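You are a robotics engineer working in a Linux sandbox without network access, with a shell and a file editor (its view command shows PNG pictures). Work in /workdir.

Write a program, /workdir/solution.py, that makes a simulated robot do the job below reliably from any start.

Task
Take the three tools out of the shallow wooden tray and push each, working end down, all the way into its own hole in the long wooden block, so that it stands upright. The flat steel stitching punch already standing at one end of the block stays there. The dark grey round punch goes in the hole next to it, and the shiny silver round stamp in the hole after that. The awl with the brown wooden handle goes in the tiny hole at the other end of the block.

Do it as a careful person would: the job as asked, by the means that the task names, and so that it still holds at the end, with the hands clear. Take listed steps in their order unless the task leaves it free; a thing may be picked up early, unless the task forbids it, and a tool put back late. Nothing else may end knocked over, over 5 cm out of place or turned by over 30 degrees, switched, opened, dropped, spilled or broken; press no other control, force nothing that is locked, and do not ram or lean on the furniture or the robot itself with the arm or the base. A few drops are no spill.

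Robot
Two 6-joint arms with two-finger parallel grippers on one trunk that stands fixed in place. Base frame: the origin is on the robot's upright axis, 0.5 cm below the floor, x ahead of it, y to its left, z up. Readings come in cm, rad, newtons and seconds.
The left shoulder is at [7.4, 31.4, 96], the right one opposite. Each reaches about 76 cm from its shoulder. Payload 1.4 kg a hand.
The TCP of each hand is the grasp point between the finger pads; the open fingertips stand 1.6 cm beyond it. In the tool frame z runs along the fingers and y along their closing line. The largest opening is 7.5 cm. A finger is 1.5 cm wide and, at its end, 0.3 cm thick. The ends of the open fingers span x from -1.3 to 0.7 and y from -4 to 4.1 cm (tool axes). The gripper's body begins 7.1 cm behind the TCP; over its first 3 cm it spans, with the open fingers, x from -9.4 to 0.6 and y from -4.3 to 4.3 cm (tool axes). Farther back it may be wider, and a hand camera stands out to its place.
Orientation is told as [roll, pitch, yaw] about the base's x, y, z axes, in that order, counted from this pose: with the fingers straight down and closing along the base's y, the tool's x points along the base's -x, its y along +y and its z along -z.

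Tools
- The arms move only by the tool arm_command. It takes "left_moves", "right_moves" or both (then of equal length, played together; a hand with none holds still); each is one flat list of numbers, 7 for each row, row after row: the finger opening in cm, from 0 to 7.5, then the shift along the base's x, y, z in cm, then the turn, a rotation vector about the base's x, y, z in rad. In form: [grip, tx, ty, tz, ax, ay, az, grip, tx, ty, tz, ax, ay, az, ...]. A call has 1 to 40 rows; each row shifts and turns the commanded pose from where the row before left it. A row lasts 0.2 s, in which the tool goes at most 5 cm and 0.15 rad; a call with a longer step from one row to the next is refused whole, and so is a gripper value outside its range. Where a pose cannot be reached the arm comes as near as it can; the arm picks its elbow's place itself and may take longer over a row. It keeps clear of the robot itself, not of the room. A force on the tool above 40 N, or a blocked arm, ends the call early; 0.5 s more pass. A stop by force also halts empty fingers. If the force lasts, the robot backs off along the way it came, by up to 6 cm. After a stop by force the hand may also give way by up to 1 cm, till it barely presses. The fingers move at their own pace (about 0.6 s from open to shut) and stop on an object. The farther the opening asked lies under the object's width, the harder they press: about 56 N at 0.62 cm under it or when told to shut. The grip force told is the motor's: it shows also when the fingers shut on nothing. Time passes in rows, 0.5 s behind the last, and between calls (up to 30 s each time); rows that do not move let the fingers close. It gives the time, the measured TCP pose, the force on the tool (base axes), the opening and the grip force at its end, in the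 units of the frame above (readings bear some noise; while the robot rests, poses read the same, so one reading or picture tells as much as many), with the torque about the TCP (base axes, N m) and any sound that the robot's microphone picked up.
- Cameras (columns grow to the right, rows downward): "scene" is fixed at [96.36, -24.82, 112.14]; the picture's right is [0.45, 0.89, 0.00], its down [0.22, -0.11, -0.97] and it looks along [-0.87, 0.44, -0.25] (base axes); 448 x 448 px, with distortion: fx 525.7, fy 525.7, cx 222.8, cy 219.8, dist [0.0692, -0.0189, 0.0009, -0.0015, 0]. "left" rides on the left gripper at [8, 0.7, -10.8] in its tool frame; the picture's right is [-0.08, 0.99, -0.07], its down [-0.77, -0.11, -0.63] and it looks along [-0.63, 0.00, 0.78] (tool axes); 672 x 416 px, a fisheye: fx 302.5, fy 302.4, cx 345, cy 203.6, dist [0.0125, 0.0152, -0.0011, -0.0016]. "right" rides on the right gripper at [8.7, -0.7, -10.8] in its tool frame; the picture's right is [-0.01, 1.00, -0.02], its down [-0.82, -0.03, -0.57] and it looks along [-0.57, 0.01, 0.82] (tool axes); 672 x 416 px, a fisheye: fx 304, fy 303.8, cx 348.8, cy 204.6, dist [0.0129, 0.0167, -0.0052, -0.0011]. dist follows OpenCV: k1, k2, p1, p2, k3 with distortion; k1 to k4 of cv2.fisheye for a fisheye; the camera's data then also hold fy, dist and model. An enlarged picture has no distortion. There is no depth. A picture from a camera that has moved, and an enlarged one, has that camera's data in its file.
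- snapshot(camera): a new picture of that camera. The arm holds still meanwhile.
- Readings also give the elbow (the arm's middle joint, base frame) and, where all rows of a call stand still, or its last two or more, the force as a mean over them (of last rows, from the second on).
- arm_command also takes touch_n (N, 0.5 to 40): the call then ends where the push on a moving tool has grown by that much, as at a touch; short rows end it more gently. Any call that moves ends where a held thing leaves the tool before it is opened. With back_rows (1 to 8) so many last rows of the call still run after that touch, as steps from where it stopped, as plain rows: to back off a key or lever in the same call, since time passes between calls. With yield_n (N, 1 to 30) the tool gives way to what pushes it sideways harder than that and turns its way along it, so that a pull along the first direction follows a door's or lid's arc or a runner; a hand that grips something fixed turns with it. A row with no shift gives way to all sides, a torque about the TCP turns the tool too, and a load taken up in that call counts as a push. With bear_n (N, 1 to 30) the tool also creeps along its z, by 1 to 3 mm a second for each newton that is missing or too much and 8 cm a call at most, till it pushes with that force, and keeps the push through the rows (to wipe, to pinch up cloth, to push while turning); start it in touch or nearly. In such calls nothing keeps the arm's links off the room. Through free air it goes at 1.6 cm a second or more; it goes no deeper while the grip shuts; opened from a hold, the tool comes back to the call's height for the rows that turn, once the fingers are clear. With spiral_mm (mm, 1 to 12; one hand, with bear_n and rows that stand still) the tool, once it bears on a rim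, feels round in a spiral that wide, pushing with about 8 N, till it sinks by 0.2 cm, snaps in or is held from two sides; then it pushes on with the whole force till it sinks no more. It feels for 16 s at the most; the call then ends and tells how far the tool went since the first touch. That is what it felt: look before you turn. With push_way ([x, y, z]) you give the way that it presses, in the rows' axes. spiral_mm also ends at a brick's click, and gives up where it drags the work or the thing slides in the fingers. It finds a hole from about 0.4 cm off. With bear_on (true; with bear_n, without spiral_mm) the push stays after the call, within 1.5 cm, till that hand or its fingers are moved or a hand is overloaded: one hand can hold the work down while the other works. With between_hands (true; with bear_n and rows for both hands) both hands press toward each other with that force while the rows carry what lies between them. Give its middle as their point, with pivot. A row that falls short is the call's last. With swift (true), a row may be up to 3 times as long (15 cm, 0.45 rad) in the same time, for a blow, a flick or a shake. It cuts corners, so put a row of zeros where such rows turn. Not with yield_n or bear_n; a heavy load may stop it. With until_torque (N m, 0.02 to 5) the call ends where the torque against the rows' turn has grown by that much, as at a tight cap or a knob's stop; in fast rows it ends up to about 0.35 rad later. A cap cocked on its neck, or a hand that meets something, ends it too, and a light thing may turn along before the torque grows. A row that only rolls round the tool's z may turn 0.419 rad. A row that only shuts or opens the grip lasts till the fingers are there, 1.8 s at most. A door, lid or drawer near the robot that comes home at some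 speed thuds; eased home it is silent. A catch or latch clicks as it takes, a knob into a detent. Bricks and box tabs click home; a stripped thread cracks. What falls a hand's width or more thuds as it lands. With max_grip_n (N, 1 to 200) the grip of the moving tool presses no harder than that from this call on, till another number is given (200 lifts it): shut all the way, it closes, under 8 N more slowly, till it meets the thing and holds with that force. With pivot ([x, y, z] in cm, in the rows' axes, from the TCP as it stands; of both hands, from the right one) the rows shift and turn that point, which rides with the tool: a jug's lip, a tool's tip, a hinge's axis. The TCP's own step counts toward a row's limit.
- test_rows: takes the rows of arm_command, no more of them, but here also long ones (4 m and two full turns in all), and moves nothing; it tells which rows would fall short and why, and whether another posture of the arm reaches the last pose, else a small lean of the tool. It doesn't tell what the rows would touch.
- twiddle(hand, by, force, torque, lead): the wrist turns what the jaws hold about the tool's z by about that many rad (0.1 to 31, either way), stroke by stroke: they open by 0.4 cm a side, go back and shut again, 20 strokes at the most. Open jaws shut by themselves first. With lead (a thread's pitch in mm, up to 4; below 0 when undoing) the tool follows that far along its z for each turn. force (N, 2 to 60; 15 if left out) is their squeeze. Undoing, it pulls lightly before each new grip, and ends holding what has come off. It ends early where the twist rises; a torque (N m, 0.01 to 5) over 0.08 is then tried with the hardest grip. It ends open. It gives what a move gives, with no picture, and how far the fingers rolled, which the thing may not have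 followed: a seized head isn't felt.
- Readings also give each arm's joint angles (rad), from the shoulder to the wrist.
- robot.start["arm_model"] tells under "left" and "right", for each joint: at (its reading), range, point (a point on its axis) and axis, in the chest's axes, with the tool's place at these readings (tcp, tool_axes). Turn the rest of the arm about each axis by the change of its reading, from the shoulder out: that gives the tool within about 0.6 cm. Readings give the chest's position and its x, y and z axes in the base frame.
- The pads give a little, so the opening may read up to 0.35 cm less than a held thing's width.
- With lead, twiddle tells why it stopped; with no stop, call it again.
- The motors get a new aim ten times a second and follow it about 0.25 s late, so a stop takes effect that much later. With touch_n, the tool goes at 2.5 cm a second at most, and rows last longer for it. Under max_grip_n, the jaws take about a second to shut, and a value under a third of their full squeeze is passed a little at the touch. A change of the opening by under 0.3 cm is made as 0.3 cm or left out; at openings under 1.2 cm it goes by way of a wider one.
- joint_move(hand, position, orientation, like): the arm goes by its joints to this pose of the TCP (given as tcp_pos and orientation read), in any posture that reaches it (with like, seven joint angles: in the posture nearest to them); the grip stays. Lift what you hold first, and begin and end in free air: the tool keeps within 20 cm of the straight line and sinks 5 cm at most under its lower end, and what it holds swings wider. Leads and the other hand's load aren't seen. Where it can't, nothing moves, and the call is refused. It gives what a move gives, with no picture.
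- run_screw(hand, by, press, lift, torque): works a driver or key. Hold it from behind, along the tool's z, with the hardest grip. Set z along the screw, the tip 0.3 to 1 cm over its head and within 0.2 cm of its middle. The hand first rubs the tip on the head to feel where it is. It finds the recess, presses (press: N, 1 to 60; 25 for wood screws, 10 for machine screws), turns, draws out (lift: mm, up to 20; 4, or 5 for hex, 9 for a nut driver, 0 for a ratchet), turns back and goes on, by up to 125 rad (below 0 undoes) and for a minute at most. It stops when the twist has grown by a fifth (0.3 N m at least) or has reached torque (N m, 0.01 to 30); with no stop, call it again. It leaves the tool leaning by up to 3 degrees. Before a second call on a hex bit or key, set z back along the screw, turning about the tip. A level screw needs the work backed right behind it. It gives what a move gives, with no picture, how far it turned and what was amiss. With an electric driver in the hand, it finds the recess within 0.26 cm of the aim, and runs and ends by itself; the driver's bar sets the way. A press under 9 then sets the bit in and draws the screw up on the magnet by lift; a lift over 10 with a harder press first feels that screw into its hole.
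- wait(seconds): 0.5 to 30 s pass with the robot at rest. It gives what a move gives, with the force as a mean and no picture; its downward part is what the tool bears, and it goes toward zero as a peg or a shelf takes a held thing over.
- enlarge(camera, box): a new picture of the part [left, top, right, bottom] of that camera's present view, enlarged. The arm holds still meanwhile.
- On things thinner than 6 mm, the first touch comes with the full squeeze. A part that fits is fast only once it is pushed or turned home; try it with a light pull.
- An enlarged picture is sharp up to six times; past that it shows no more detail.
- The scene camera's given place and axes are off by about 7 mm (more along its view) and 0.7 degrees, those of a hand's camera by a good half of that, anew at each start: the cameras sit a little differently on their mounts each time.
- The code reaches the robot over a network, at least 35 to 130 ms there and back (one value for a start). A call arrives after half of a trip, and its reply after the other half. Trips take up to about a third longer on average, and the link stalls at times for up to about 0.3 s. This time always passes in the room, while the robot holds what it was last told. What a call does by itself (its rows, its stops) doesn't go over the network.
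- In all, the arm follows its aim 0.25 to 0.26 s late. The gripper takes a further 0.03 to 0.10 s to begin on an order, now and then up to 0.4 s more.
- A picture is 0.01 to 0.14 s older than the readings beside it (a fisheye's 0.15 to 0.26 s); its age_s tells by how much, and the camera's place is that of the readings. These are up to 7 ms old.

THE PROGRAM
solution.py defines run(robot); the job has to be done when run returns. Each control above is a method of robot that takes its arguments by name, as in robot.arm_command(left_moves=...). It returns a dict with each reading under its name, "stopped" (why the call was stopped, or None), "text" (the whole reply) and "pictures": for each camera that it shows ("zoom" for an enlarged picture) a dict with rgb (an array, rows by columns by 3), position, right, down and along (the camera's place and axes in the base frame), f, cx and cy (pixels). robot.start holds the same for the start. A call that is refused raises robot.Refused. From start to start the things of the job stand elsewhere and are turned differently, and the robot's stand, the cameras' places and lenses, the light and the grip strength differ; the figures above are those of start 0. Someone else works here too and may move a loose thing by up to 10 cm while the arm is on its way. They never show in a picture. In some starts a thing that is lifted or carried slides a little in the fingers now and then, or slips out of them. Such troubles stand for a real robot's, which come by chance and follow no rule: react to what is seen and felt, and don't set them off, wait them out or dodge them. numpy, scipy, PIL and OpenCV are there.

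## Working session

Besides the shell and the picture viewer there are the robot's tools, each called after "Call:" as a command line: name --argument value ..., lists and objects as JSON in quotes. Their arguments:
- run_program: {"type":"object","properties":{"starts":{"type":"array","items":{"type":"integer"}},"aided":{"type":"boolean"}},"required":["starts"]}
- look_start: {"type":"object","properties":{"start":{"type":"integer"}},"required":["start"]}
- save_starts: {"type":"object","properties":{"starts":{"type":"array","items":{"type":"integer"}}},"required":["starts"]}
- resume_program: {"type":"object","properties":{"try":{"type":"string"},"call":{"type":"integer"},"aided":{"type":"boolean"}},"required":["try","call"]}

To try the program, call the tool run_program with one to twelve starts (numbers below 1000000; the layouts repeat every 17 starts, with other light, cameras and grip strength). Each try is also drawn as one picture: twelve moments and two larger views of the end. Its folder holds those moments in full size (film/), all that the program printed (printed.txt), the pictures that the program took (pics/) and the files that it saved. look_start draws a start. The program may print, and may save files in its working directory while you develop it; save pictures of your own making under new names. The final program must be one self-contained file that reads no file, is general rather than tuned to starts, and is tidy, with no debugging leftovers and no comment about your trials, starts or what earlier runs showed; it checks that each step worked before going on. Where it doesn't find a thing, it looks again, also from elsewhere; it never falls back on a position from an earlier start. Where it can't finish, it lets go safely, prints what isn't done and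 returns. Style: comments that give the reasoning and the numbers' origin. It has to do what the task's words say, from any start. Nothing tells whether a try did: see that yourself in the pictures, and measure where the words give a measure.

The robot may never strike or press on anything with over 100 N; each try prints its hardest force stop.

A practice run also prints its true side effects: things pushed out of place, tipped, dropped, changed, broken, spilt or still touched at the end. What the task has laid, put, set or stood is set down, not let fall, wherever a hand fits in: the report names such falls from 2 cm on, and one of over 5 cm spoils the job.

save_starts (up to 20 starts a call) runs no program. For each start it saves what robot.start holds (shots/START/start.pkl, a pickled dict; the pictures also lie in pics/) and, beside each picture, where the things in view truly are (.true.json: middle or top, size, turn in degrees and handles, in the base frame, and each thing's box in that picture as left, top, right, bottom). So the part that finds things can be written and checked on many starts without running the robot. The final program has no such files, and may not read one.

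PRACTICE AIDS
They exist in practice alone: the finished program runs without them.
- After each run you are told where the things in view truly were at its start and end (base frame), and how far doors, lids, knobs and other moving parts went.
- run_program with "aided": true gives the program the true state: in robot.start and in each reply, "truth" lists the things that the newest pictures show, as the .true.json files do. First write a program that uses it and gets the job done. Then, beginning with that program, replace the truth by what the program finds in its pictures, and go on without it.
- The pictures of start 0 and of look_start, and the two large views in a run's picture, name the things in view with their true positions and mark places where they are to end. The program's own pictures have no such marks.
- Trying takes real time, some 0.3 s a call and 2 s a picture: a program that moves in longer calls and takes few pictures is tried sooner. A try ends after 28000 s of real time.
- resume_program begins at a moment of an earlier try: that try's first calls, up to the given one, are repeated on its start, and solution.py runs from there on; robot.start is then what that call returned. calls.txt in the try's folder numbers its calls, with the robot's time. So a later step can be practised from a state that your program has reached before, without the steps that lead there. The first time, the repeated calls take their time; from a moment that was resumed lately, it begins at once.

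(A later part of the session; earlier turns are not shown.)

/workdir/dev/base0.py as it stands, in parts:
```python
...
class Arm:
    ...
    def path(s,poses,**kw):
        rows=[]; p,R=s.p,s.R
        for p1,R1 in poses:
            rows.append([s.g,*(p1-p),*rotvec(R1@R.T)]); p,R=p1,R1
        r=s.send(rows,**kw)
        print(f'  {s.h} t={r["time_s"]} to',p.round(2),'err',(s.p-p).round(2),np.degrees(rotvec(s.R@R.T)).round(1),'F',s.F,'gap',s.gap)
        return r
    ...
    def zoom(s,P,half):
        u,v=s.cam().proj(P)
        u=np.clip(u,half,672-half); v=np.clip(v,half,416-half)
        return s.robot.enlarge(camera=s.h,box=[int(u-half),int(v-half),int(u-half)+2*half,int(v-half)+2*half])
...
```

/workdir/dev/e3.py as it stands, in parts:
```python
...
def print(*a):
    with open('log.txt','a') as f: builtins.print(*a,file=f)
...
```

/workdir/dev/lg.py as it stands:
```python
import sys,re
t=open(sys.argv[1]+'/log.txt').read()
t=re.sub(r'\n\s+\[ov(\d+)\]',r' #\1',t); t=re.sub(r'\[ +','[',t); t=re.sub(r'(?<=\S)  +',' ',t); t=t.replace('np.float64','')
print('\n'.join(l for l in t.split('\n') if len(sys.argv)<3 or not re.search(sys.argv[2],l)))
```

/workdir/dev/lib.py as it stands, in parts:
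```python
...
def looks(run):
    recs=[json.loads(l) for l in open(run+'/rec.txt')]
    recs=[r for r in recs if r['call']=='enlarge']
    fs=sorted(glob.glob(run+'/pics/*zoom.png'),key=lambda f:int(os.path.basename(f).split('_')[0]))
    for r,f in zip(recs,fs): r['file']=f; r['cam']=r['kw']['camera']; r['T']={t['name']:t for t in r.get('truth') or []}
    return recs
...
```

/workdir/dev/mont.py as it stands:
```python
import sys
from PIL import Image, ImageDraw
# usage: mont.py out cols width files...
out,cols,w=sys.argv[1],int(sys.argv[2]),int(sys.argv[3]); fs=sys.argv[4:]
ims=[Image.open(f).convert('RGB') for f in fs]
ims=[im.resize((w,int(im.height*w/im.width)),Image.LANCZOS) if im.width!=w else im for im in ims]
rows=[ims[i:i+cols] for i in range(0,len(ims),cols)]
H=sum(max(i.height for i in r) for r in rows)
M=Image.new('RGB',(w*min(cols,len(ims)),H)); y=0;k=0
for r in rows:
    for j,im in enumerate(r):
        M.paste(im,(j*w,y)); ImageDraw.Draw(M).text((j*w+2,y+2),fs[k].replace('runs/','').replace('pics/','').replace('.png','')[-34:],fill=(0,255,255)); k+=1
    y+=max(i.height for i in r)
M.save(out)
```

Call:
run_program --starts '[2,101,103,105,107,108]'

```text
start 2: the program ran to its end; ended at 286 s after 160 calls; force stops 0; side effects: none; picture: runs/013_start2/film.png
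truly, at the start (base frame, cm): round hole punch middle [42.2, 10.5, 82.0], turned -77.0 degrees; round hole punch hole top [49.2, -21.6, 81.7], turned -105.0 degrees; star stamp middle [43.5, 4.5, 82.0], turned -77.0 degrees; star stamp hole top [48.0, -26.2, 81.7], turned -105.0 degrees; scratch awl middle [45.3, 1.0, 82.7], turned -179.0 degrees; awl hole top [46.7, -30.9, 81.7], turned -105.0 degrees; stitching punch middle [50.5, -17.0, 87.2], turned -115.0 degrees; tool block middle [48.6, -23.9, 82.9], turned -105.0 degrees; finished work tray middle [44.7, 4.6, 82.2], turned -77.0 degrees; spare harness needle middle [57.2, -16.4, 80.9], turned -95.0 degrees; spare harness needle middle [59.1, -15.9, 80.9], turned -115.0 degrees; broken needle point middle [60.9, -12.1, 80.9], turned -105.0 degrees; punching pad middle [66.4, 43.7, 84.5], turned -91.0 degrees; granite slab middle [66.4, 43.7, 82.5], turned -88.0 degrees; waxed thread middle [63.1, -27.9, 81.0]; spare harness needle middle [64.0, -12.8, 80.9], turned -64.0 degrees
truly, at the end (base frame, cm): round hole punch middle [49.4, -21.5, 86.7], turned 14.0 degrees; round hole punch hole top [49.2, -21.6, 81.7], turned -105.0 degrees; star stamp middle [48.0, -26.2, 86.9], turned -164.0 degrees; star stamp hole top [48.0, -26.2, 81.7], turned -105.0 degrees; scratch awl middle [47.0, -30.6, 87.4], turned 81.0 degrees; awl hole top [46.7, -30.9, 81.7], turned -105.0 degrees; stitching punch middle [50.5, -17.0, 87.2], turned -115.0 degrees; tool block middle [48.6, -23.9, 82.9], turned -105.0 degrees; waxed thread middle [63.1, -27.9, 81.0]; spare harness needle middle [57.2, -16.4, 80.9], turned -95.0 degrees; clamp jaw middle [64.4, 16.5, 89.5], slid to 0.0 (shut 0.0, open 0.8); punching pad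 middle [66.4, 43.7, 84.5], turned -91.0 degrees; thread burner middle [62.8, -52.3, 81.7], turned -101.0 degrees; spare harness needle middle [59.1, -15.9, 80.9], turned -115.0 degrees; granite slab middle [66.4, 43.7, 82.5], turned -88.0 degrees; finished work tray middle [44.7, 4.3, 82.2], turned -77.0 degrees
truly, parts that move: clamp jaw slides from 0 (shut) to 8 (open) mm: 0 at the start, 0 to 0 on the way, 0 at the end; thread burner button slides from 0 (shut) to 2 (open) mm: -0 at the start, -0 to -0 on the way, -0 at the end; car key fob unlock button slides from 0 (shut) to 1 (open) mm: -0 at the start, -0 to -0 on the way, -0 at the end; clamp screw turns from 0 (shut) to 720 (open) degrees: 0 at the start, 0 to 0 on the way, 0 at the end; pliers handle turns from 11 (shut) to 0 (open) degrees: 11 at the start, 11 to 11 on the way, 11 at the end; car key fob lock button slides from 0 (shut) to 1 (open) mm: -0 at the start, -0 to -0 on the way, -0 at the end

start 101: the program ran to its end; ended at 401 s after 228 calls; force stops 0; side effects: round punch is still touched; picture: runs/013_start101/film.png
truly, at the start (base frame, cm): round hole punch middle [44.9, 4.0, 80.6], turned -96.0 degrees; round hole punch hole top [46.5, -23.2, 80.3], turned -88.0 degrees; star stamp middle [44.5, -1.6, 80.6], turned -96.0 degrees; star stamp hole top [46.7, -28.0, 80.3], turned -88.0 degrees; scratch awl middle [44.7, -4.3, 81.3], turned 128.0 degrees; awl hole top [46.8, -32.8, 80.3], turned -88.0 degrees; stitching punch middle [46.3, -18.4, 85.8], turned 92.0 degrees; tool block middle [46.6, -25.6, 81.5], turned -88.0 degrees; finished work tray middle [45.3, -1.0, 80.7], turned -96.0 degrees; waxed thread middle [58.4, -40.5, 79.6];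 thread burner middle [53.4, -52.0, 80.4], turned -55.0 degrees; leather key fob holder middle [67.3, -32.8, 80.7], turned -151.0 degrees
truly, at the end (base frame, cm): round hole punch middle [50.4, -23.3, 88.5], turned -31.0 degrees; round hole punch hole top [46.4, -23.2, 80.3], turned -88.0 degrees; star stamp middle [46.6, -28.0, 85.6], turned -144.0 degrees; star stamp hole top [46.6, -28.0, 80.3], turned -88.0 degrees; scratch awl middle [46.4, -32.5, 86.1], turned 93.0 degrees; awl hole top [46.8, -32.8, 80.3], turned -88.0 degrees; stitching punch middle [46.3, -18.4, 85.8], turned 92.0 degrees; spare harness needle middle [55.0, -22.2, 79.6], turned -64.0 degrees; spare harness needle middle [56.8, -19.1, 79.6], turned -116.0 degrees; tool block middle [46.5, -25.6, 81.5], turned -88.0 degrees; spare harness needle middle [58.5, -26.8, 79.6], turned -82.0 degrees; broken needle point middle [58.0, -15.4, 79.6], turned -107.0 degrees; bone folder middle [67.7, -18.1, 79.9], turned -28.0 degrees; car key fob unlock button middle [65.5, -32.9, 81.1], slid to -0.0 (shut 0.0, open 0.1); car key fob lock button middle [66.2, -34.1, 81.1], slid to -0.0 (shut 0.0, open 0.1); leather key fob holder middle [67.3, -32.8, 80.7], turned -151.0 degrees
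truly, parts that move: thread burner button slides from 0 (shut) to 2 (open) mm: -0 at the start, -0 to -0 on the way, -0 at the end; car key fob unlock button slides from 0 (shut) to 1 (open) mm: -0 at the start, -0 to -0 on the way, -0 at the end; car key fob lock button slides from 0 (shut) to 1 (open) mm: -0 at the start, -0 to -0 on the way, -0 at the end; clamp screw turns from 0 (shut) to 720 (open) degrees: 0 at the start, 0 to 0 on the way, 0 at the end; clamp jaw slides from 0 (shut) to 8 (open) mm: 0 at the start, 0 to 0 on the way, 0 at the end; pliers handle turns from 11 (shut) to 0 (open) degrees: 11 at the start, 11 to 11 on the way, 11 at the end
the awl is no longer where it was seen
the block is no longer where it was seen
the round punch does not stand in its hole
the round punch is not where it was expected
the round punch is no longer where it was seen
the right arm has no clear way
the right arm has no clear way
the right arm has no clear way
the right arm has no clear way
the right arm has no clear way
the right arm has no clear way
the right arm has no clear way
Not done: the round punch is not in its hole.

start 103: the program ran to its end; ended at 602 s after 237 calls; force stops 0; side effects: none; picture: runs/013_start103/film.png
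truly, at the start (base frame, cm): round hole punch middle [43.2, 27.2, 80.4], turned -96.0 degrees; round hole punch hole top [47.8, -5.3, 80.0], turned -94.0 degrees; star stamp middle [42.5, 20.8, 80.4], turned -96.0 degrees; star stamp hole top [47.5, -10.1, 80.0], turned -94.0 degrees; scratch awl middle [43.5, 16.5, 81.1], turned 6.0 degrees; awl hole top [47.1, -14.8, 80.0], turned -94.0 degrees; stitching punch middle [48.2, -0.5, 85.5], turned -98.0 degrees; tool block middle [47.7, -7.7, 81.2], turned -94.0 degrees; spare harness needle middle [56.0, -11.8, 79.3], turned -111.0 degrees; broken needle point middle [57.1, -4.4, 79.3], turned -88.0 degrees; finished work tray middle [43.5, 20.6, 80.6], turned -96.0 degrees; spare harness needle middle [60.7, -15.8, 79.3], turned -116.0 degrees; clamp screw middle [63.8, 9.1, 87.8], turned to 0.0 degrees (shut 0.0, open 720.0); opened needle packet middle [63.2, 1.4, 79.3], its own corners [[59.2, 4.3, 79.3], [60.6, -2.8, 79.3], [67.1, -1.5, 79.3], [65.7, 5.5, 79.3]], 100% lying open; punching pad middle [65.8, 45.1, 82.7], turned -87.0 degrees
truly, at the end (base frame, cm): round hole punch middle [43.7, 28.5, 80.4], turned -98.0 degrees; round hole punch hole top [47.9, -5.3, 80.0], turned -94.0 degrees; star stamp middle [47.4, -10.0, 85.3], turned 27.0 degrees; star stamp hole top [47.5, -10.1, 80.0], turned -94.0 degrees; scratch awl middle [47.0, -14.4, 85.8], turned 101.0 degrees; awl hole top [47.1, -14.8, 80.0], turned -94.0 degrees; stitching punch middle [48.2, -0.5, 85.5], turned -98.0 degrees; finished work tray middle [43.5, 20.6, 80.6], turned -96.0 degrees; tool block middle [47.7, -7.7, 81.2], turned -94.0 degrees; waxed thread middle [62.2, -30.0, 79.5]; clamp jaw middle [63.4, 16.9, 87.9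], slid to 0.0 (shut 0.0, open 0.8); thread burner middle [63.3, -42.5, 80.1], turned -105.0 degrees; punching pad middle [65.8, 45.1, 82.7], turned -87.0 degrees; spare harness needle middle [56.0, -11.8, 79.3], turned -111.0 degrees; granite slab middle [65.8, 45.1, 80.8], turned -84.0 degrees; spare harness needle middle [60.7, -15.8, 79.3], turned -116.0 degrees
truly, parts that move: clamp screw turns from 0 (shut) to 720 (open) degrees: 0 at the start, 0 to 0 on the way, 0 at the end; clamp jaw slides from 0 (shut) to 8 (open) mm: 0 at the start, 0 to 0 on the way, 0 at the end; thread burner button slides from 0 (shut) to 2 (open) mm: -0 at the start, -0 to -0 on the way, -0 at the end; car key fob unlock button slides from 0 (shut) to 1 (open) mm: -0 at the start, -0 to -0 on the way, -0 at the end; car key fob lock button slides from 0 (shut) to 1 (open) mm: -0 at the start, -0 to -0 on the way, -0 at the end
the fingers met something above the round stamp
the right arm was stopped on its way
the right arm was stopped on its way
the right arm was stopped on its way
the right arm was stopped on its way
the right arm was stopped on its way
the right arm was stopped on its way
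the right arm was stopped on its way
the right arm was stopped on its way
the right arm was stopped on its way
the right arm was stopped on its way
Not done: the round punch is not in its hole.

start 105: the program ran to its end; ended at 335 s after 180 calls; force stops 0; side effects: none; picture: runs/013_start105/film.png
truly, at the start (base frame, cm): round hole punch middle [52.1, 5.9, 81.2], turned -110.0 degrees; round hole punch hole top [52.4, -23.6, 80.8], turned -73.0 degrees; star stamp middle [49.9, 0.1, 81.2], turned -110.0 degrees; star stamp hole top [53.8, -28.2, 80.8], turned -73.0 degrees; scratch awl middle [49.4, -3.8, 81.9], turned 93.0 degrees; awl hole top [55.2, -32.8, 80.8], turned -73.0 degrees; stitching punch middle [51.0, -19.0, 86.3], turned 107.0 degrees; tool block middle [53.1, -25.9, 82.0], turned -73.0 degrees; finished work tray middle [51.0, -0.4, 81.3], turned -110.0 degrees; waxed thread middle [64.8, -40.1, 80.2]; opened needle packet middle [68.1, -9.3, 80.1], its own corners [[64.4, -6.2, 80.1], [65.3, -13.3, 80.1], [71.8, -12.5, 80.1], [70.9, -5.3, 80.1]], 100% lying open; clamp screw middle [69.2, -1.6, 88.6], turned to 0.0 degrees (shut 0.0, open 720.0); bone folder middle [72.0, -17.1, 80.4], turned -25.0 degrees
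truly, at the end (base frame, cm): round hole punch middle [52.6, -23.6, 85.9], turned -153.0 degrees; round hole punch hole top [52.5, -23.6, 80.8], turned -73.0 degrees; star stamp middle [54.0, -28.2, 86.1], turned -79.0 degrees; star stamp hole top [53.9, -28.2, 80.8], turned -73.0 degrees; scratch awl middle [54.7, -32.6, 86.6], turned 100.0 degrees; awl hole top [55.3, -32.8, 80.8], turned -73.0 degrees; stitching punch middle [51.1, -19.0, 86.3], turned 107.0 degrees; tool block middle [53.2, -25.9, 82.0], turned -73.0 degrees; spare harness needle middle [58.8, -21.5, 80.1], turned -63.0 degrees; waxed thread middle [64.8, -40.1, 80.2]; thread burner middle [60.5, -58.3, 80.9], turned -24.0 degrees; spare harness needle middle [67.7, -25.2, 80.1], turned -115.0 degrees; punching pad middle [71.7, 32.3, 83.7], turned -94.0 degrees; car key fob unlock button middle [70.8, -32.0, 81.6], slid to -0.0 (shut 0.0, open 0.1)
truly, parts that move: clamp screw turns from 0 (shut) to 720 (open) degrees: 0 at the start, 0 to 0 on the way, 0 at the end; car key fob unlock button slides from 0 (shut) to 1 (open) mm: -0 at the start, -0 to -0 on the way, -0 at the end; clamp jaw slides from 0 (shut) to 8 (open) mm: 0 at the start, 0 to 0 on the way, 0 at the end; red key loop ring turns from -140 (shut) to 140 (open) degrees: -0 at the start, -0 to -0 on the way, -0 at the end; pliers handle turns from 11 (shut) to 0 (open) degrees: 11 at the start, 11 to 11 on the way, 11 at the end; car key fob lock button slides from 0 (shut) to 1 (open) mm: -0 at the start, -0 to -0 on the way, -0 at the end
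the awl is no longer where it was seen
the round punch is no longer where it was seen

start 107: the program ran to its end; ended at 422 s after 275 calls; force stops 0; side effects: none; picture: runs/013_start107/film.png
truly, at the start (base frame, cm): round hole punch middle [41.4, 19.2, 81.2], turned -71.0 degrees; round hole punch hole top [50.0, -9.3, 80.8], turned -87.0 degrees; star stamp middle [43.3, 13.4, 81.2], turned -71.0 degrees; star stamp hole top [50.3, -14.1, 80.8], turned -87.0 degrees; scratch awl middle [45.4, 10.1, 81.9], turned 131.0 degrees; awl hole top [50.5, -18.9, 80.8], turned -87.0 degrees; stitching punch middle [49.8, -4.5, 86.4], turned -78.0 degrees; finished work tray middle [44.5, 13.7, 81.3], turned -71.0 degrees; tool block middle [50.2, -11.7, 82.1], turned -87.0 degrees; clamp jaw middle [64.7, 19.7, 88.7], slid to 0.0 (shut 0.0, open 0.8); clamp screw middle [65.5, 11.9, 88.6], turned to 0.0 degrees (shut 0.0, open 720.0); broken needle point middle [57.5, -4.6, 80.1], turned -76.0 degrees; leather offcut middle [62.4, 30.0, 80.2], turned 50.0 degrees; opened needle packet middle [65.2, 4.1, 80.1], its own corners [[61.2, 6.9, 80.1], [62.9, -0.1, 80.1], [69.3, 1.4, 80.1], [67.6, 8.4, 80.1]], 100% lying open; spare harness needle middle [61.1, -6.8, 80.1], turned -80.0 degrees
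truly, at the end (base frame, cm): round hole punch middle [50.1, -9.2, 85.9], turned 35.0 degrees; round hole punch hole top [50.0, -9.3, 80.8], turned -87.0 degrees; star stamp middle [50.4, -14.1, 86.1], turned -139.0 degrees; star stamp hole top [50.3, -14.1, 80.8], turned -87.0 degrees; scratch awl middle [50.8, -18.8, 86.6], turned 96.0 degrees; awl hole top [50.6, -18.9, 80.8], turned -87.0 degrees; stitching punch middle [49.8, -4.5, 86.4], turned -78.0 degrees; finished work tray middle [44.5, 13.6, 81.3], turned -71.0 degrees; tool block middle [50.2, -11.7, 82.1], turned -87.0 degrees; thread burner middle [61.8, -42.2, 80.9], turned -87.0 degrees; thread burner button middle [61.9, -43.6, 81.8], slid to -0.0 (shut 0.0, open 0.2); leather offcut middle [62.4, 30.0, 80.2], turned 50.0 degrees; clamp jaw middle [64.7, 19.7, 88.7], slid to 0.0 (shut 0.0, open 0.8); punching pad middle [67.9, 47.6, 83.3], turned -86.0 degrees; granite slab middle [67.9, 47.6, 81.5], turned -83.0 degrees; waxed thread middle [67.8, -26.3, 80.1]
truly, parts that move: clamp jaw slides from 0 (shut) to 8 (open) mm: 0 at the start, 0 to 0 on the way, 0 at the end; clamp screw turns from 0 (shut) to 720 (open) degrees: 0 at the start, 0 to 0 on the way, 0 at the end; thread burner button slides from 0 (shut) to 2 (open) mm: -0 at the start, -0 to -0 on the way, -0 at the end; car key fob unlock button slides from 0 (shut) to 1 (open) mm: -0 at the start, -0 to -0 on the way, -0 at the end; car key fob lock button slides from 0 (shut) to 1 (open) mm: -0 at the start, -0 to -0 on the way, -0 at the end
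the fingers met something above the round stamp
the left hand missed the round stamp: it shut to 1.1 cm
the left hand missed the round stamp: it shut to 1.08 cm
the left hand missed the round stamp: it shut to 1.06 cm
the round stamp does not go into its hole

start 108: the program ran to its end; ended at 560 s after 227 calls; force stops 0; side effects: none; picture: runs/013_start108/film.png
truly, at the start (base frame, cm): round hole punch middle [46.2, 29.6, 81.7], turned -80.0 degrees; round hole punch hole top [49.6, -1.2, 81.4], turned -69.0 degrees; star stamp middle [47.2, 23.5, 81.7], turned -80.0 degrees; star stamp hole top [51.3, -5.7, 81.4], turned -69.0 degrees; scratch awl middle [48.8, 20.1, 82.4], turned 178.0 degrees; awl hole top [53.0, -10.2, 81.4], turned -69.0 degrees; stitching punch middle [47.9, 3.2, 86.9], turned 117.0 degrees; tool block middle [50.4, -3.5, 82.6], turned -69.0 degrees; broken needle point middle [60.9, -10.2, 80.6], turned -99.0 degrees; finished work tray middle [48.4, 23.6, 81.9], turned -80.0 degrees; clamp screw middle [67.0, 3.2, 89.1], turned to 0.0 degrees (shut 0.0, open 720.0); opened needle packet middle [66.1, -4.5, 80.7], its own corners [[62.3, -1.4, 80.6], [63.4, -8.6, 80.6], [70.0, -7.5, 80.6], [68.8, -0.4, 80.6]], 100% lying open
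truly, at the end (base frame, cm): round hole punch middle [49.4, 27.0, 81.7], turned -89.0 degrees; round hole punch hole top [49.6, -1.2, 81.4], turned -69.0 degrees; star stamp middle [51.4, -5.7, 86.6], turned 50.0 degrees; star stamp hole top [51.3, -5.7, 81.4], turned -69.0 degrees; scratch awl middle [52.5, -10.1, 87.1], turned 154.0 degrees; awl hole top [53.0, -10.2, 81.4], turned -69.0 degrees; stitching punch middle [47.9, 3.2, 86.9], turned 117.0 degrees; finished work tray middle [48.4, 23.5, 81.9], turned -80.0 degrees; waxed thread middle [63.8, -36.8, 80.7]; leather offcut middle [63.0, 21.4, 80.7], turned 16.0 degrees; thread burner middle [64.6, -51.0, 81.4], turned -77.0 degrees; spare harness needle middle [63.5, -21.0, 80.6], turned -91.0 degrees; tool block middle [50.4, -3.5, 82.6], turned -69.0 degrees; punching pad middle [71.0, 38.1, 83.9], turned -95.0 degrees; spare harness needle middle [65.3, -19.9, 80.6], turned -54.0 degrees
truly, parts that move: clamp screw turns from 0 (shut) to 720 (open) degrees: 0 at the start, 0 to 0 on the way, 0 at the end; car key fob unlock button slides from 0 (shut) to 1 (open) mm: -0 at the start, -0 to -0 on the way, -0 at the end; car key fob lock button slides from 0 (shut) to 1 (open) mm: -0 at the start, -0 to -0 on the way, -0 at the end; clamp jaw slides from 0 (shut) to 8 (open) mm: 0 at the start, 0 to 0 on the way, 0 at the end; red key loop rivet slides from 0 (shut) to 2 (open) mm: -0 at the start, -0 to -0 on the way, -0 at the end
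the round punch has slipped out of the fingers
the right arm was stopped on its way
the right arm was stopped on its way
the right arm was stopped on its way
the right arm was stopped on its way
the right arm was stopped on its way
the right arm was stopped on its way
the right arm was stopped on its way
the right arm was stopped on its way
the right arm was stopped on its way
Not done: the round punch is not in its hole.
```

```bash
cd /workdir && python dev/st.py 013
```

```text
013_start2 cal ['0.82', '0.78'] ["END 285.8 ['awl', 'round punch', 'round stamp']"]
    awl   M.72/.19 G.71 d-0.3 L1.18 M.61 G.58 R2.72 hhiP | S0.65 B0.97 z-3.2 lean4
    stamp M.68/.51 G.75 d-0.2 L0.64 M.77 G.70 R0.68 hhiP | S0.62 B0.87 z-3.2 lean1
    punch M.82/.58 G.74 d-0.1 L0.90 M.81 G.76 R0.92 hhiP | S0.86 B0.82 z-3.2 lean1
013_start101 cal ['0.68', '0.81'] ["END 401.0 ['awl', 'round stamp']"]
    awl   
        <<10 16.5 the awl is no longer where it was seen>> M.71/.2 G.72 d-0.0 L1.23 M.53 G.48 R2.62 hiP | S0.67 B0.97 z-3.3 lean7
    stamp M.87/.57 G.69 d-0.8 L0.65 M.5 G.69 R0.65 hhhiP | S0.78 B0.84 z-3.3 lean1
    punch M.91/.65 G.87 d-0.4 L0.90 M.6 G.78 R0.90 hi 
        <<152 281.3 the block is no longer where it was seen>> hhhhiP 
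        <<183 321.2 the round punch does not stand in its hole>> M.35/.32 
        <<201 350.5 the round punch is not where it was expected>> 
        <<209 365.5 the round punch is no longer where it was seen>> M.39/.13 G.54 d-0.1 R0.90 LAY 
        <<227 396.0 the right arm has no clear way>> LAY 
        <<227 396.0 the right arm has no clear way>> LAY 
        <<227 396.0 the right arm has no clear way>> LAY 
        <<227 396.0 the right arm has no clear way>> LAY 
        <<227 396.0 the right arm has no clear way>> LAY 
        <<227 396.0 the right arm has no clear way>> LAY | S0.53 B0.48 z-2.2 lean2
013_start103 cal ['0.62', '0.74'] ["END 602.3 ['awl', 'round stamp']"]
    awl   M.55/.08 G.55 d0.0 L1.14 M.47 G.51 R2.70 hhiP | S0.60 B0.96 z-3.4 lean2
    stamp M.55/.46 G.49 d-1.3 
        <<68 112.9 the fingers met something above the round stamp>> M.62/.49 G.82 d-0.4 L0.66 M.52 G.61 R0.67 hhhihhiP | S0.60 B0.79 z-3.2 lean0
    punch M.83/.56 G.77 d-0.3 L0.91 M.64 G.68 R0.91 {164 None ['right hand out of reach, approached as far as the arm can: row 26 (row 26: the arm would meet the other ar} 
        <<164 288.9 the right arm was stopped on its way>> {171 None ['right hand out of reach, approached as far as the arm can: row 26 (row 26: the arm would meet the other ar} 
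        <<171 318.5 the right arm was stopped on its way>> {178 None ['right hand out of reach, approached as far as the arm can: row 27 (row 27: the arm would meet the other ar} 
        <<178 348.0 the right arm was stopped on its way>> {185 None ['right hand out of reach, approached as far as the arm can: row 26 (row 26: the arm would meet the other ar} 
        <<185 377.7 the right arm was stopped on its way>> {192 None ['right hand out of reach, approached as far as the arm can: row 26 (row 26: the arm would meet the other ar} 
        <<192 408.6 the right arm was stopped on its way>> {199 None ['right hand out of reach, approached as far as the arm can: row 26 (row 26: the arm would meet the other ar} 
        <<199 439.4 the right arm was stopped on its way>> {206 None ['right hand out of reach, approached as far as the arm can: row 26 (row 26: the arm would meet the other ar} 
        <<206 470.6 the right arm was stopped on its way>> {213 None ['right hand out of reach, approached as far as the arm can: row 27 (row 27: the arm would meet the other ar} 
        <<213 500.8 the right arm was stopped on its way>> {220 None ['right hand out of reach, approached as far as the arm can: row 27 (row 27: the arm would meet the other ar} 
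        <<220 532.4 the right arm was stopped on its way>> {227 None ['right hand out of reach, approached as far as the arm can: row 26 (row 26: the arm would meet the other ar} 
        <<227 563.4 the right arm was stopped on its way>> LAY
013_start105 cal ['0.86', '0.8'] ["END 334.9 ['awl', 'round punch', 'round stamp']"]
    awl   
        <<10 20.1 the awl is no longer where it was seen>> M.77/.21 G.72 d-0.5 L1.25 M.67 G.60 R2.72 hhhhhiP | S0.65 B0.96 z-3.1 lean9
    stamp M.83/.55 G.75 d-0.2 L0.64 M.81 G.82 R0.70 hhiP | S0.74 B0.84 z-3.2 lean0
    punch 
        <<124 222.7 the round punch is no longer where it was seen>> M.87/.6 G.82 d-0.0 L0.90 M.8 G.75 R0.93 hhiP | S0.84 B0.85 z-3.1 lean1
013_start107 cal ['0.78', '0.86'] ["END 421.9 ['awl', 'round punch', 'round stamp']"]
    awl   M.68/.22 G.64 d0.0 L1.18 M.55 G.50 R2.74 hhiP | S0.66 B0.98 z-3.3 lean2
    stamp M.6/.49 G.50 d-1.2 
        <<68 110.6 the fingers met something above the round stamp>> M.5/.45 G.54 d-0.7 L1.10 
        <<83 132.9 the left hand missed the round stamp: it shut to 1.1 cm>> M.55/.45 G.47 d-0.8 L1.08 
        <<98 155.1 the left hand missed the round stamp: it shut to 1.08 cm>> M.5/.43 G.49 d-0.6 L1.06 
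        <<113 176.7 the left hand missed the round stamp: it shut to 1.06 cm>> M.65/.49 G.76 d-0.3 L0.66 M.78 G.73 R0.62 hhhhihihihhihihi 
        <<195 291.8 the round stamp does not go into its hole>> hhiP | S0.73 B0.85 z-3.2 lean0
    punch M.88/.6 G.79 d-0.1 L0.92 M.73 G.70 R0.92 hhhiP | S0.87 B0.84 z-3.2 lean1
013_start108 cal ['0.83', '0.83'] ["END 560.0 ['awl', 'round stamp']"]
    awl   M.59/.09 G.62 d-0.1 L1.09 M.6 G.56 R2.72 hhhiP | S0.66 B0.96 z-3.1 lean6
    stamp M.64/.52 G.84 d-0.5 L0.67 M.61 G.69 R0.70 hhhiP | S0.78 B0.84 z-3.2 lean0
    punch M.88/.6 G.87 d-0.2 L0.93 {127 stopped in row 8 (left hand): the held thing left the tool; the commanded pose is now the measured one ['stopped } 
        <<127 216.7 the round punch has slipped out of the fingers>> M.89/.62 G.80 d-0.1 L0.90 M.83 G.79 R0.93 {161 None ['right hand out of reach, approached as far as the arm can: row 17 (row 17: the arm would meet the other ar} 
        <<161 295.4 the right arm was stopped on its way>> {168 None ['right hand out of reach, approached as far as the arm can: row 17 (row 17: the arm would meet the other ar} 
        <<168 322.7 the right arm was stopped on its way>> {175 None ['right hand out of reach, approached as far as the arm can: row 17 (row 17: the arm would meet the other ar} 
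        <<175 350.2 the right arm was stopped on its way>> {182 None ['right hand out of reach, approached as far as the arm can: row 17 (row 17: the arm would meet the other ar} 
        <<182 377.8 the right arm was stopped on its way>> {189 None ['right hand out of reach, approached as far as the arm can: row 17 (row 17: the arm would meet the other ar} 
        <<189 405.5 the right arm was stopped on its way>> {196 None ['right hand out of reach, approached as far as the arm can: row 17 (row 17: the arm would meet the other ar} 
        <<196 434.9 the right arm was stopped on its way>> {203 None ['right hand out of reach, approached as far as the arm can: row 16 (row 16: the arm would meet the other ar} 
        <<203 464.2 the right arm was stopped on its way>> {210 None ['right hand out of reach, approached as far as the arm can: row 17 (row 17: the arm would meet the other ar} 
        <<210 493.3 the right arm was stopped on its way>> {217 None ['right hand out of reach, approached as far as the arm can: row 17 (row 17: the arm would meet the other ar} 
        <<217 522.1 the right arm was stopped on its way>> LAY
```

```bash
cd /workdir && python dev/lg.py runs/013_start103 | grep -B6 -A6 -m1 '!! 164' | cut -c1-260; python - <<'EOF'
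import json
for l in open('/workdir/runs/013_start103/rec.txt'):
    r=json.loads(l)
    if r['n'] in (164,): print({k:v for k,v in r.items() if k!='kw' and 'force' not in k and 'torque' not in k})
EOF
python dev/lg.py runs/013_start107 'travel|  block|steer|sight' | sed -n '/= round stamp/,/handover/p' | cut -c1-200; python dev/lg.py runs/013_start101 'travel|steer' | sed -n '/= round punch/,/TROUBLE 201/p' | cut -c1-200 | tail -42
```

```text
  travel right 0 3 4.5 3.69 0.69 27
block? [47.86 -7.54 83.39] 0.49 [47.69 -6.94 83.16] [0.06 -0.04 1. ]
  travel right 3 0 3.57 10.9 0.71 25
  travel left 0 0 19.1 14.39 9.89 27
block? [47.86 -7.54 83.39] 0.93 [47.27 -8.61 83.58] [0.02 0.05 1. ]
  travel right 6 6 10.27 -5.77 -0.15 33
   !! 164 None ['right hand out of reach, approached as far as the arm can: row 26 (row 26: the arm would meet the other arm; short by 0.3 cm and 0.0 rad)']
TROUBLE 164 288.9 the right arm was stopped on its way
  insertion right 0.3 0.0 8.62
  travel left 0 0 -1.45 18.59 0.32 27
  travel right 0 2 -0.5 3.69 0.02 12
block? [47.65 -7.68 83.85] 0.33 [55.85 3.57 85.42] [-0. -0.05 1. ]
  travel right 3 0 3.79 10.9 0.9 25
{'time_s': 288.9, 'left_tcp_pos': [32.64, -7.32, 101.42], 'left_orientation': [-0.12, -0.438, 0.119], 'left_finger_gap': 7.5, 'left_joint angles': [0.99, 0.565, 0.0, 0.965, 1.293, 1.899, 1.03], 'left_elbow': [14.9, 16.49, 118.29], 'right_tcp_pos': [48.09, -15.1, 97.13], 'right_orientation': [-0.068, -0.501, -0.061], 'right_finger_gap': 0.91, 'right_joint angles': [0.405, 0.435, 0.0, 1.353, 0.929, 1.852, 0.422], 'right_elbow': [18.09, -24.8, 119.88], 'n': 164, 'call': 'arm_command', 'stopped': None}
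===== round stamp 91.5
    colour round stamp 0.64 1.72 1.14 [44.2 13.72 80.65] [-0.93 -0.36 0.01]
  grasp left 3.5 (-1, 0) 0 0.51
    colour round stamp 0.69 1.8 1.21 [44.76 13.82 79.3 ] [-0.93 -0.37 0.01]
  grasp left 3.5 (-1, 0) 0 0.54
  posts [(-3.5), (3.5)] [(1.3), (1.3)]
measure [(0.6), (0.49)] [44.5 13.79 80.25] [0.5 0.06 -0.95] [-0.93 -0.37 -0.02] [0.01 -1.46 0.25] #019 #020
  grasp left 3.5 (-1, 0) 0 0.52
glance 0.5 [0.1 -0.22 -0.01] [-0. -0.01 0.26] #021
down [-0.16 0.03 -1.24] [1.4, 0.8, 6.8]
TROUBLE 68 110.6 the fingers met something above the round stamp
    colour round stamp 0.69 1.69 1.15 [44.21 13.45 80.57] [-0.94 -0.35 -0. ]
  grasp left 3.5 (-1, -5) 0 0.63
    colour round stamp 0.73 1.82 1.22 [44.98 13.96 79.16] [-0.93 -0.37 -0.05]
  grasp left 3.5 (-1, 0) 0 0.53
  posts [(-3.5), (3.5)] [(1.3), (1.3)]
measure [(0.5), (0.45)] [44.92 13.96 80.72] [0.31 0.03 -1.54] [-0.93 -0.37 -0.02] [-0.02 1.78 0.47] #022 #023
  grasp left 3.5 (-1, -5) 0 0.61
glance 0.54 [-0.1 -0.32 -0.01] [0.04 -0.04 0.61] #024
down [-0.09 0. -0.73] [-2.7, 1.8, 3.5]
  take left 1.1 [1.3, -0.3, 4.2] [0.5, 0.3, -2.4]
TROUBLE 83 132.9 the left hand missed the round stamp: it shut to 1.1 cm
    colour round stamp 0.68 1.69 1.16 [44.32 13.28 80.62] [-0.95 -0.31 -0. ]
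  grasp left 3.5 (-1, -5) 0 0.62
    colour round stamp 0.7 1.82 1.21 [44.8 13.59 79.5 ] [-0.94 -0.33 -0.03]
  grasp left 3.5 (-1, 0) 0 0.52
  posts [(-3.5), (3.5)] [(1.6), (1.6)]
measure [(0.55), (0.45)] [44.47 13.48 80.65] [0.6 0.01 -1.14] [-0.94 -0.33 -0.01] [-0. 1.08 0.08] #025 #026
  grasp left 3.5 (-1, -5) 0 0.62
glance 0.47 [-1.25 -0.12 0.08] [0.03 -0.02 0.45] #027
down [0.23 0.02 -0.84] [-7.2, 1.3, 3.1]
  take left 1.08 [-5.2, 1.0, 2.1] [0.0, 0.1, -2.9]
TROUBLE 98 155.1 the left hand missed the round stamp: it shut to 1.08 cm
    colour round stamp 0.69 1.68 1.16 [44.49 13.12 80.52] [-0.96 -0.3 -0.01]
  grasp left 3.5 (-1, -5) 0 0.61
    colour round stamp 0.74 1.8 1.18 [45.31 13.55 79.03] [-0.95 -0.31 -0.04]
  grasp left 3.5 (-1, 0) 0 0.51
  posts [(-3.5), (3.5)] [(1.1), (1.1)]
measure [(0.5), (0.43)] [44.96 13.47 80.9 ] [0.61 0.01 -1.86] [-0.95 -0.31 -0.05] [-0. -0.69 0.15] #028 #029
  grasp left 3.5 (-1, -5) 0 0.6
glance 0.49 [-0.3 -0.26 -0.01] [0. -0.01 0.15] #030
down [0.05 -0.03 -0.55] [-4.5, 2.0, 1.7]
  take left 1.06 [-1.1, 0.7, 1.5] [1.1, 0.4, -2.2]
TROUBLE 113 176.7 the left hand missed the round stamp: it shut to 1.06 cm
    colour round stamp 0.69 1.68 1.16 [44.55 12.93 80.49] [-0.96 -0.28 -0.02]
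  grasp left 3.5 (-1, -5) 0 0.61
    colour round stamp 0.71 1.81 1.19 [45.38 13.3 79.13] [-0.96 -0.3 -0.01]
  grasp left 3.5 (-1, -5) 0 0.63
  posts [(-3.5), (3.5)] [(1.2), (1.2)]
measure [(0.65), (0.49)] [44. 12.95 81.22] [1.49 0.08 -2.22] [-0.96 -0.29 -0.04] [0.04 -1.8 0.39] #031 #032
  grasp left 3.5 (-1, -5) 0 0.61
glance 0.76 [0.15 -0.21 -0.02] [0. -0. 0.01] #033
down [-0.11 -0.14 -0.26] [0.4, 0.1, 2.5]
  take left 0.66 [-2.4, 0.8, 3.1] [-0.3, -0.5, -2.1]
  handover [49.94 13.18 92.41] [-0.84 -0.22 0.5 ] 0.31 3.34 3 [-0.02 0.74 1.4 0.92 -1.09 -0.67] [0.9 0.37 1.86 -0.09 0.07 -1.49]
sight [0.07 -0.15 0.49] [-0. 0.02 1. ] [0.61, 0.5] moved [0.02 -0.08 -0.29] #054 #055
    block right 0.79
    block left 0.58
sight [0.11 -0.11 0.51] [-0. 0.01 1. ] [0.58, 0.49] moved [0.02 -0.15 -0.24] #056 #057
    block right 0.77
    block left 0.57
sight [0.07 -0.19 -0.94] [-0. 0.02 1. ] [0.52, 0.67] moved [0.02 -0.17 0.06] #058 #059
    block right 0.69
    block left 0.57
sight [-0.24 -0.47 -3.5 ] [0.01 0.02 1. ] [0.4, 0.8] moved [-0.16 -0.58 0.08] #060 #061
    block right 0.85
    block left 0.58
sight [0.02 -0.26 -2.17] [-0.03 -0.01 1. ] [0.32, 0.97] moved [0.02 -0.26 1.03] #062 #063
TROUBLE 183 321.2 the round punch does not stand in its hole
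    colour round punch 0.79 0.85 0.96 [57.47 -27.78 81.44] [0.99 -0.13 -0.01]
    colour round punch 0.75 0.83 0.93 [56.37 -27.67 81.37] [-0.99 0.16 -0.03]
    colour round punch 0.7 0.83 0.92 [56.4 -27.58 81.33] [-0.98 0.2 -0.02]
    colour round punch 0.63 0.87 0.68 [56.77 -14.64 81.93] [0.96 0.28 0.09]
    colour round punch 0.6 0.97 0.64 [57.15 -14.53 82.22] [-0.94 -0.26 -0.22]
    colour round punch 0.81 0.65 0.9 [52.59 -28.48 81.31] [0.88 -0.48 -0.07]
    colour round punch 0.62 0.7 0.9 [52.41 -28.38 81.42] [-0.86 0.51 -0.02]
    colour round punch 0.51 0.99 0.79 [33.14 -28.1 81.35] [0.12 0.99 -0.03]
    colour round punch 0.73 0.86 0.58 [54.72 -17.3 81.56] [-0.97 0.25 -0.04]
    colour round punch 0.59 0.79 0.63 [55.27 -17.46 81.33] [0.94 -0.29 0.16]
    colour round punch 0.59 0.87 1.28 [44.8 -6.31 80.97] [0.99 -0.11 -0.02]
    colour round punch 0.59 0.91 1.29 [48.96 -6.81 81.17] [-0.99 0.11 -0.04]
    colour round punch 0.76 0.92 0.66 [54.12 -52.3 81.57] [-0.57 0.82 -0.02]
    colour round punch 0.72 0.9 0.7 [54.37 -52.34 81.4 ] [0.54 -0.84 0.03]
    colour round punch 0.66 1.15 3.21 [55.26 -51.67 81.36] [0.71 -0.7 0.03]
    colour round punch 0.66 1.05 3.32 [55.34 -51.72 81.44] [-0.74 0.67 -0.04]
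    colour round punch 0.51 1.03 0.9 [32.09 -44.1 81.99] [-0.11 -0.99 0.04]
    colour round punch 0.5 1.13 0.82 [33.36 -32.09 81.67] [0.08 0.99 0.06]
    colour round punch 0.63 1.01 1.02 [55.42 -38.77 81.25] [-0.98 -0.2 0.08]
    colour round punch 0.62 1.22 0.44 [54.36 -21.76 81.43] [1. 0.04 -0.04]
    colour round punch 0.59 0.73 1.01 [51.79 -27.23 81.35] [0.98 -0.2 -0.06]
    colour round punch 0.52 1.27 0.41 [54.52 -21.62 81.5 ] [-1. 0.05 -0. ]
  grasp right 8.7 (1, 5) 0 0.5
    colour round punch 0.52 1.32 0.39 [55.23 -21.73 81.85] [0.99 0.11 -0.07]
  grasp right 8.7 (-1, -20) 0 0.56
  posts [(8.5), (1.5)] [2.5, (2.4)]
measure [(0.35), (0.32)] [54.02 -21.93 82.24] [1.01 -0.07 -0.79] [0.91 0.06 -0.4 ] [0.8 19.56 1.78] #064 #065
TROUBLE 201 350.5 the round punch is not where it was expected
```

```bash
cd /workdir && ls runs/013_start103/pics | tr '\n' ' ' | sed 's/_zoom.json//g; s/[0-9]*_zoom.png//g' | cut -c1-900; python - <<'EOF'
from PIL import Image
import glob
for s,n in ((103,160),(103,167),(105,10),(105,124),(101,10)):
    Image.open(f'/workdir/runs/013_start{s}/pics/{n:03d}_zoom.png').rotate(180).save(f'/tmp/{s}_{n}.png')
EOF
python dev/mont.py dev/m.png 4 470 runs/013_start107/ov0{19,20,21}.jpg /tmp/103_160.png runs/013_start101/ov0{56,57,62}.jpg /tmp/103_167.png /tmp/105_10.png /tmp/105_124.png /tmp/101_10.png
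```

```text
000_left.json 000_left.png 000_right.json 000_right.png 000_scene.json 000_scene.png 002  005  007  010  013  016  019  021  031  033  036  046  050  051  053  054  057  058  060  061  064  065  070  071  073  076  079  082  084  089  092  095  097  100  108  111  113  122  126  127  129  130  132  133  135  136  139  140  142  143  145  146  148  149  152  153  157  158  160  163  166  168  170  179  181  183  191  195  200  203  208  212  216  220  225  228  233  237  241  245  249  253  257  261  265  269  Traceback (most recent call last):
  File "<stdin>", line 4, in <module>
    fp = builtins.open(filename, "rb")
FileNotFoundError: [Errno 2] No such file or directory: '/workdir/runs/013_start103/pics/167_zoom.png'
Traceback (most recent call last):
  File "/workdir/dev/mont.py", line 5, in <module>
    ims=[Image.open(f).convert('RGB') for f in fs]
         ~~~~~~~~~~^^^
FileNotFoundError: [Errno 2] No such file or directory: '/tmp/103_167.png'
```

View /workdir/dev/m.png

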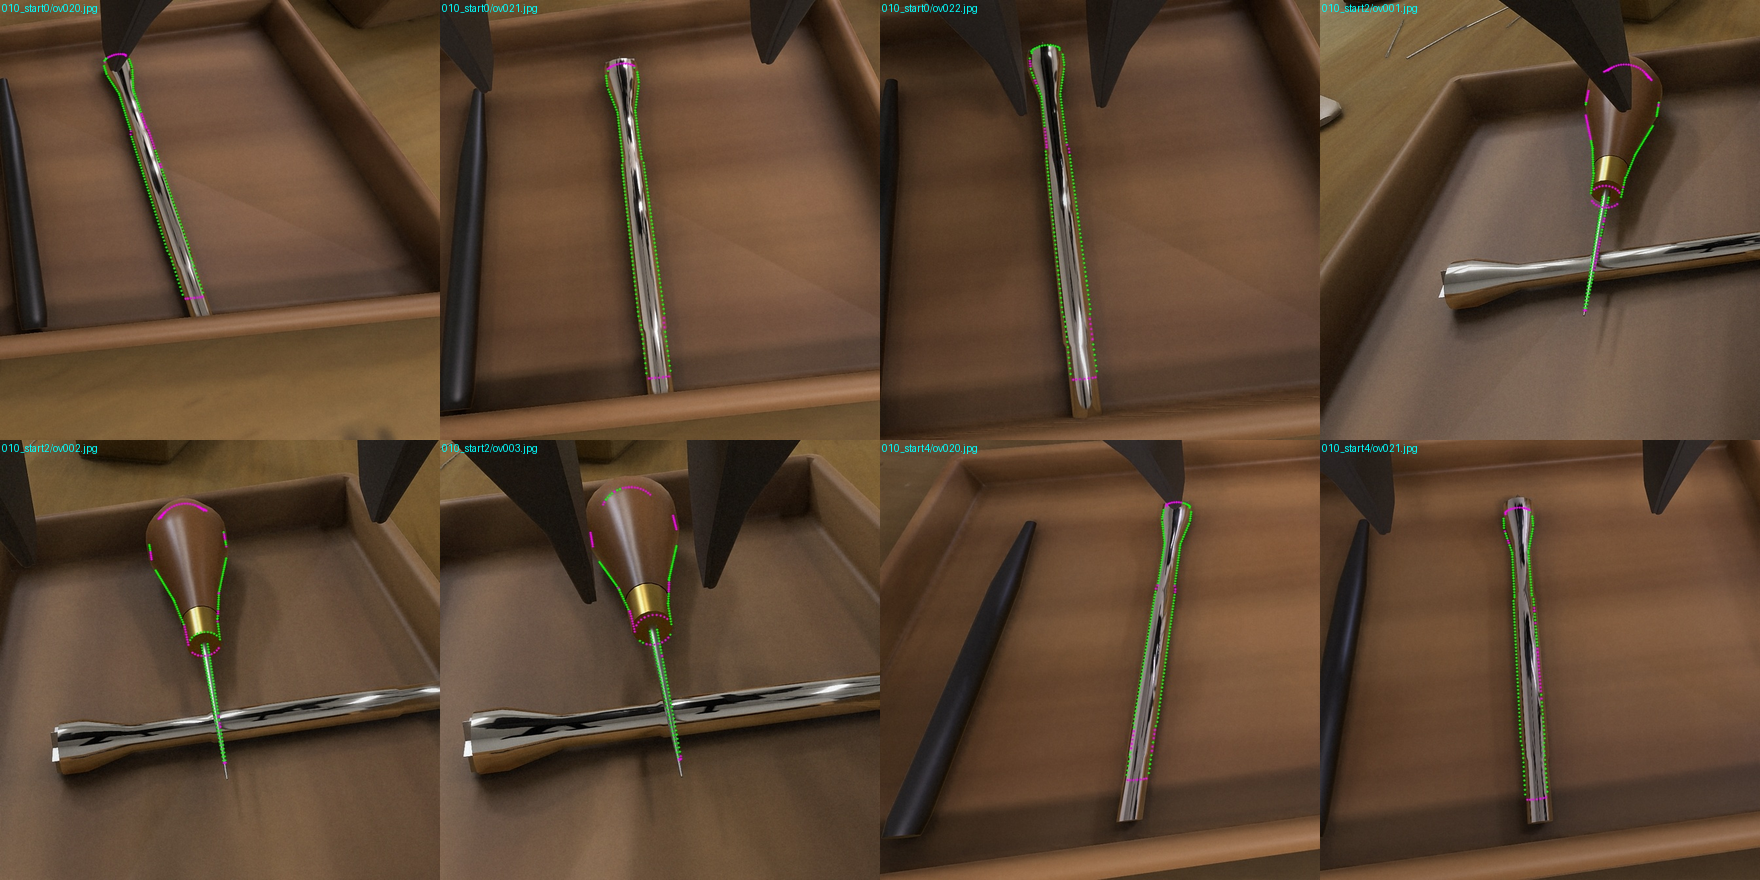

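```bash
cd /workdir && cat > dev/mont.py <<'EOF'
import sys,json,glob,os
from PIL import Image, ImageDraw
# usage: mont.py cols width items... ; item = file | run:start:oNN (overlay) | run:start:cNN (picture of call NN or the last before)
out='/workdir/dev/m.png'; cols,w=int(sys.argv[1]),int(sys.argv[2]); fs=sys.argv[3:]
if os.path.exists(out): os.remove(out)
def load(f):
    if ':' not in f: return Image.open(f).convert('RGB')
    r,s,k=f.split(':'); d=f'/workdir/runs/{int(r):03d}_start{s}'
    if k[0]=='o': return Image.open(f'{d}/ov{int(k[1:]):03d}.jpg')
    ns=[x['n'] for x in map(json.loads,open(d+'/rec.txt')) if x['call']=='enlarge']
    ps=sorted(glob.glob(d+'/pics/*zoom.png'),key=lambda f:int(os.path.basename(f).split('_')[0]))
    return Image.open([p for n,p in zip(ns,ps) if n<=int(k[1:])][-1]).convert('RGB').rotate(180)
ims=[load(f) for f in fs]
ims=[im.resize((w,int(im.height*w/im.width)),Image.LANCZOS) if im.width!=w else im for im in ims]
rows=[ims[i:i+cols] for i in range(0,len(ims),cols)]
H=sum(max(i.height for i in r) for r in rows)
M=Image.new('RGB',(w*min(cols,len(ims)),H)); y=0;k=0
for r in rows:
    for j,im in enumerate(r):
        M.paste(im,(j*w,y)); ImageDraw.Draw(M).text((j*w+2,y+2),fs[k].replace('runs/','').replace('pics/','').replace('.png','')[-34:],fill=(0,255,255)); k+=1
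    y+=max(i.height for i in r)
M.save(out)
EOF
python dev/mont.py 4 470 13:107:o{19,20,21} 13:103:c160 13:101:o{56,57,62} 13:103:c167 13:105:c10 13:105:c124 13:101:c10 13:101:o64
```

```text
(no output)
```

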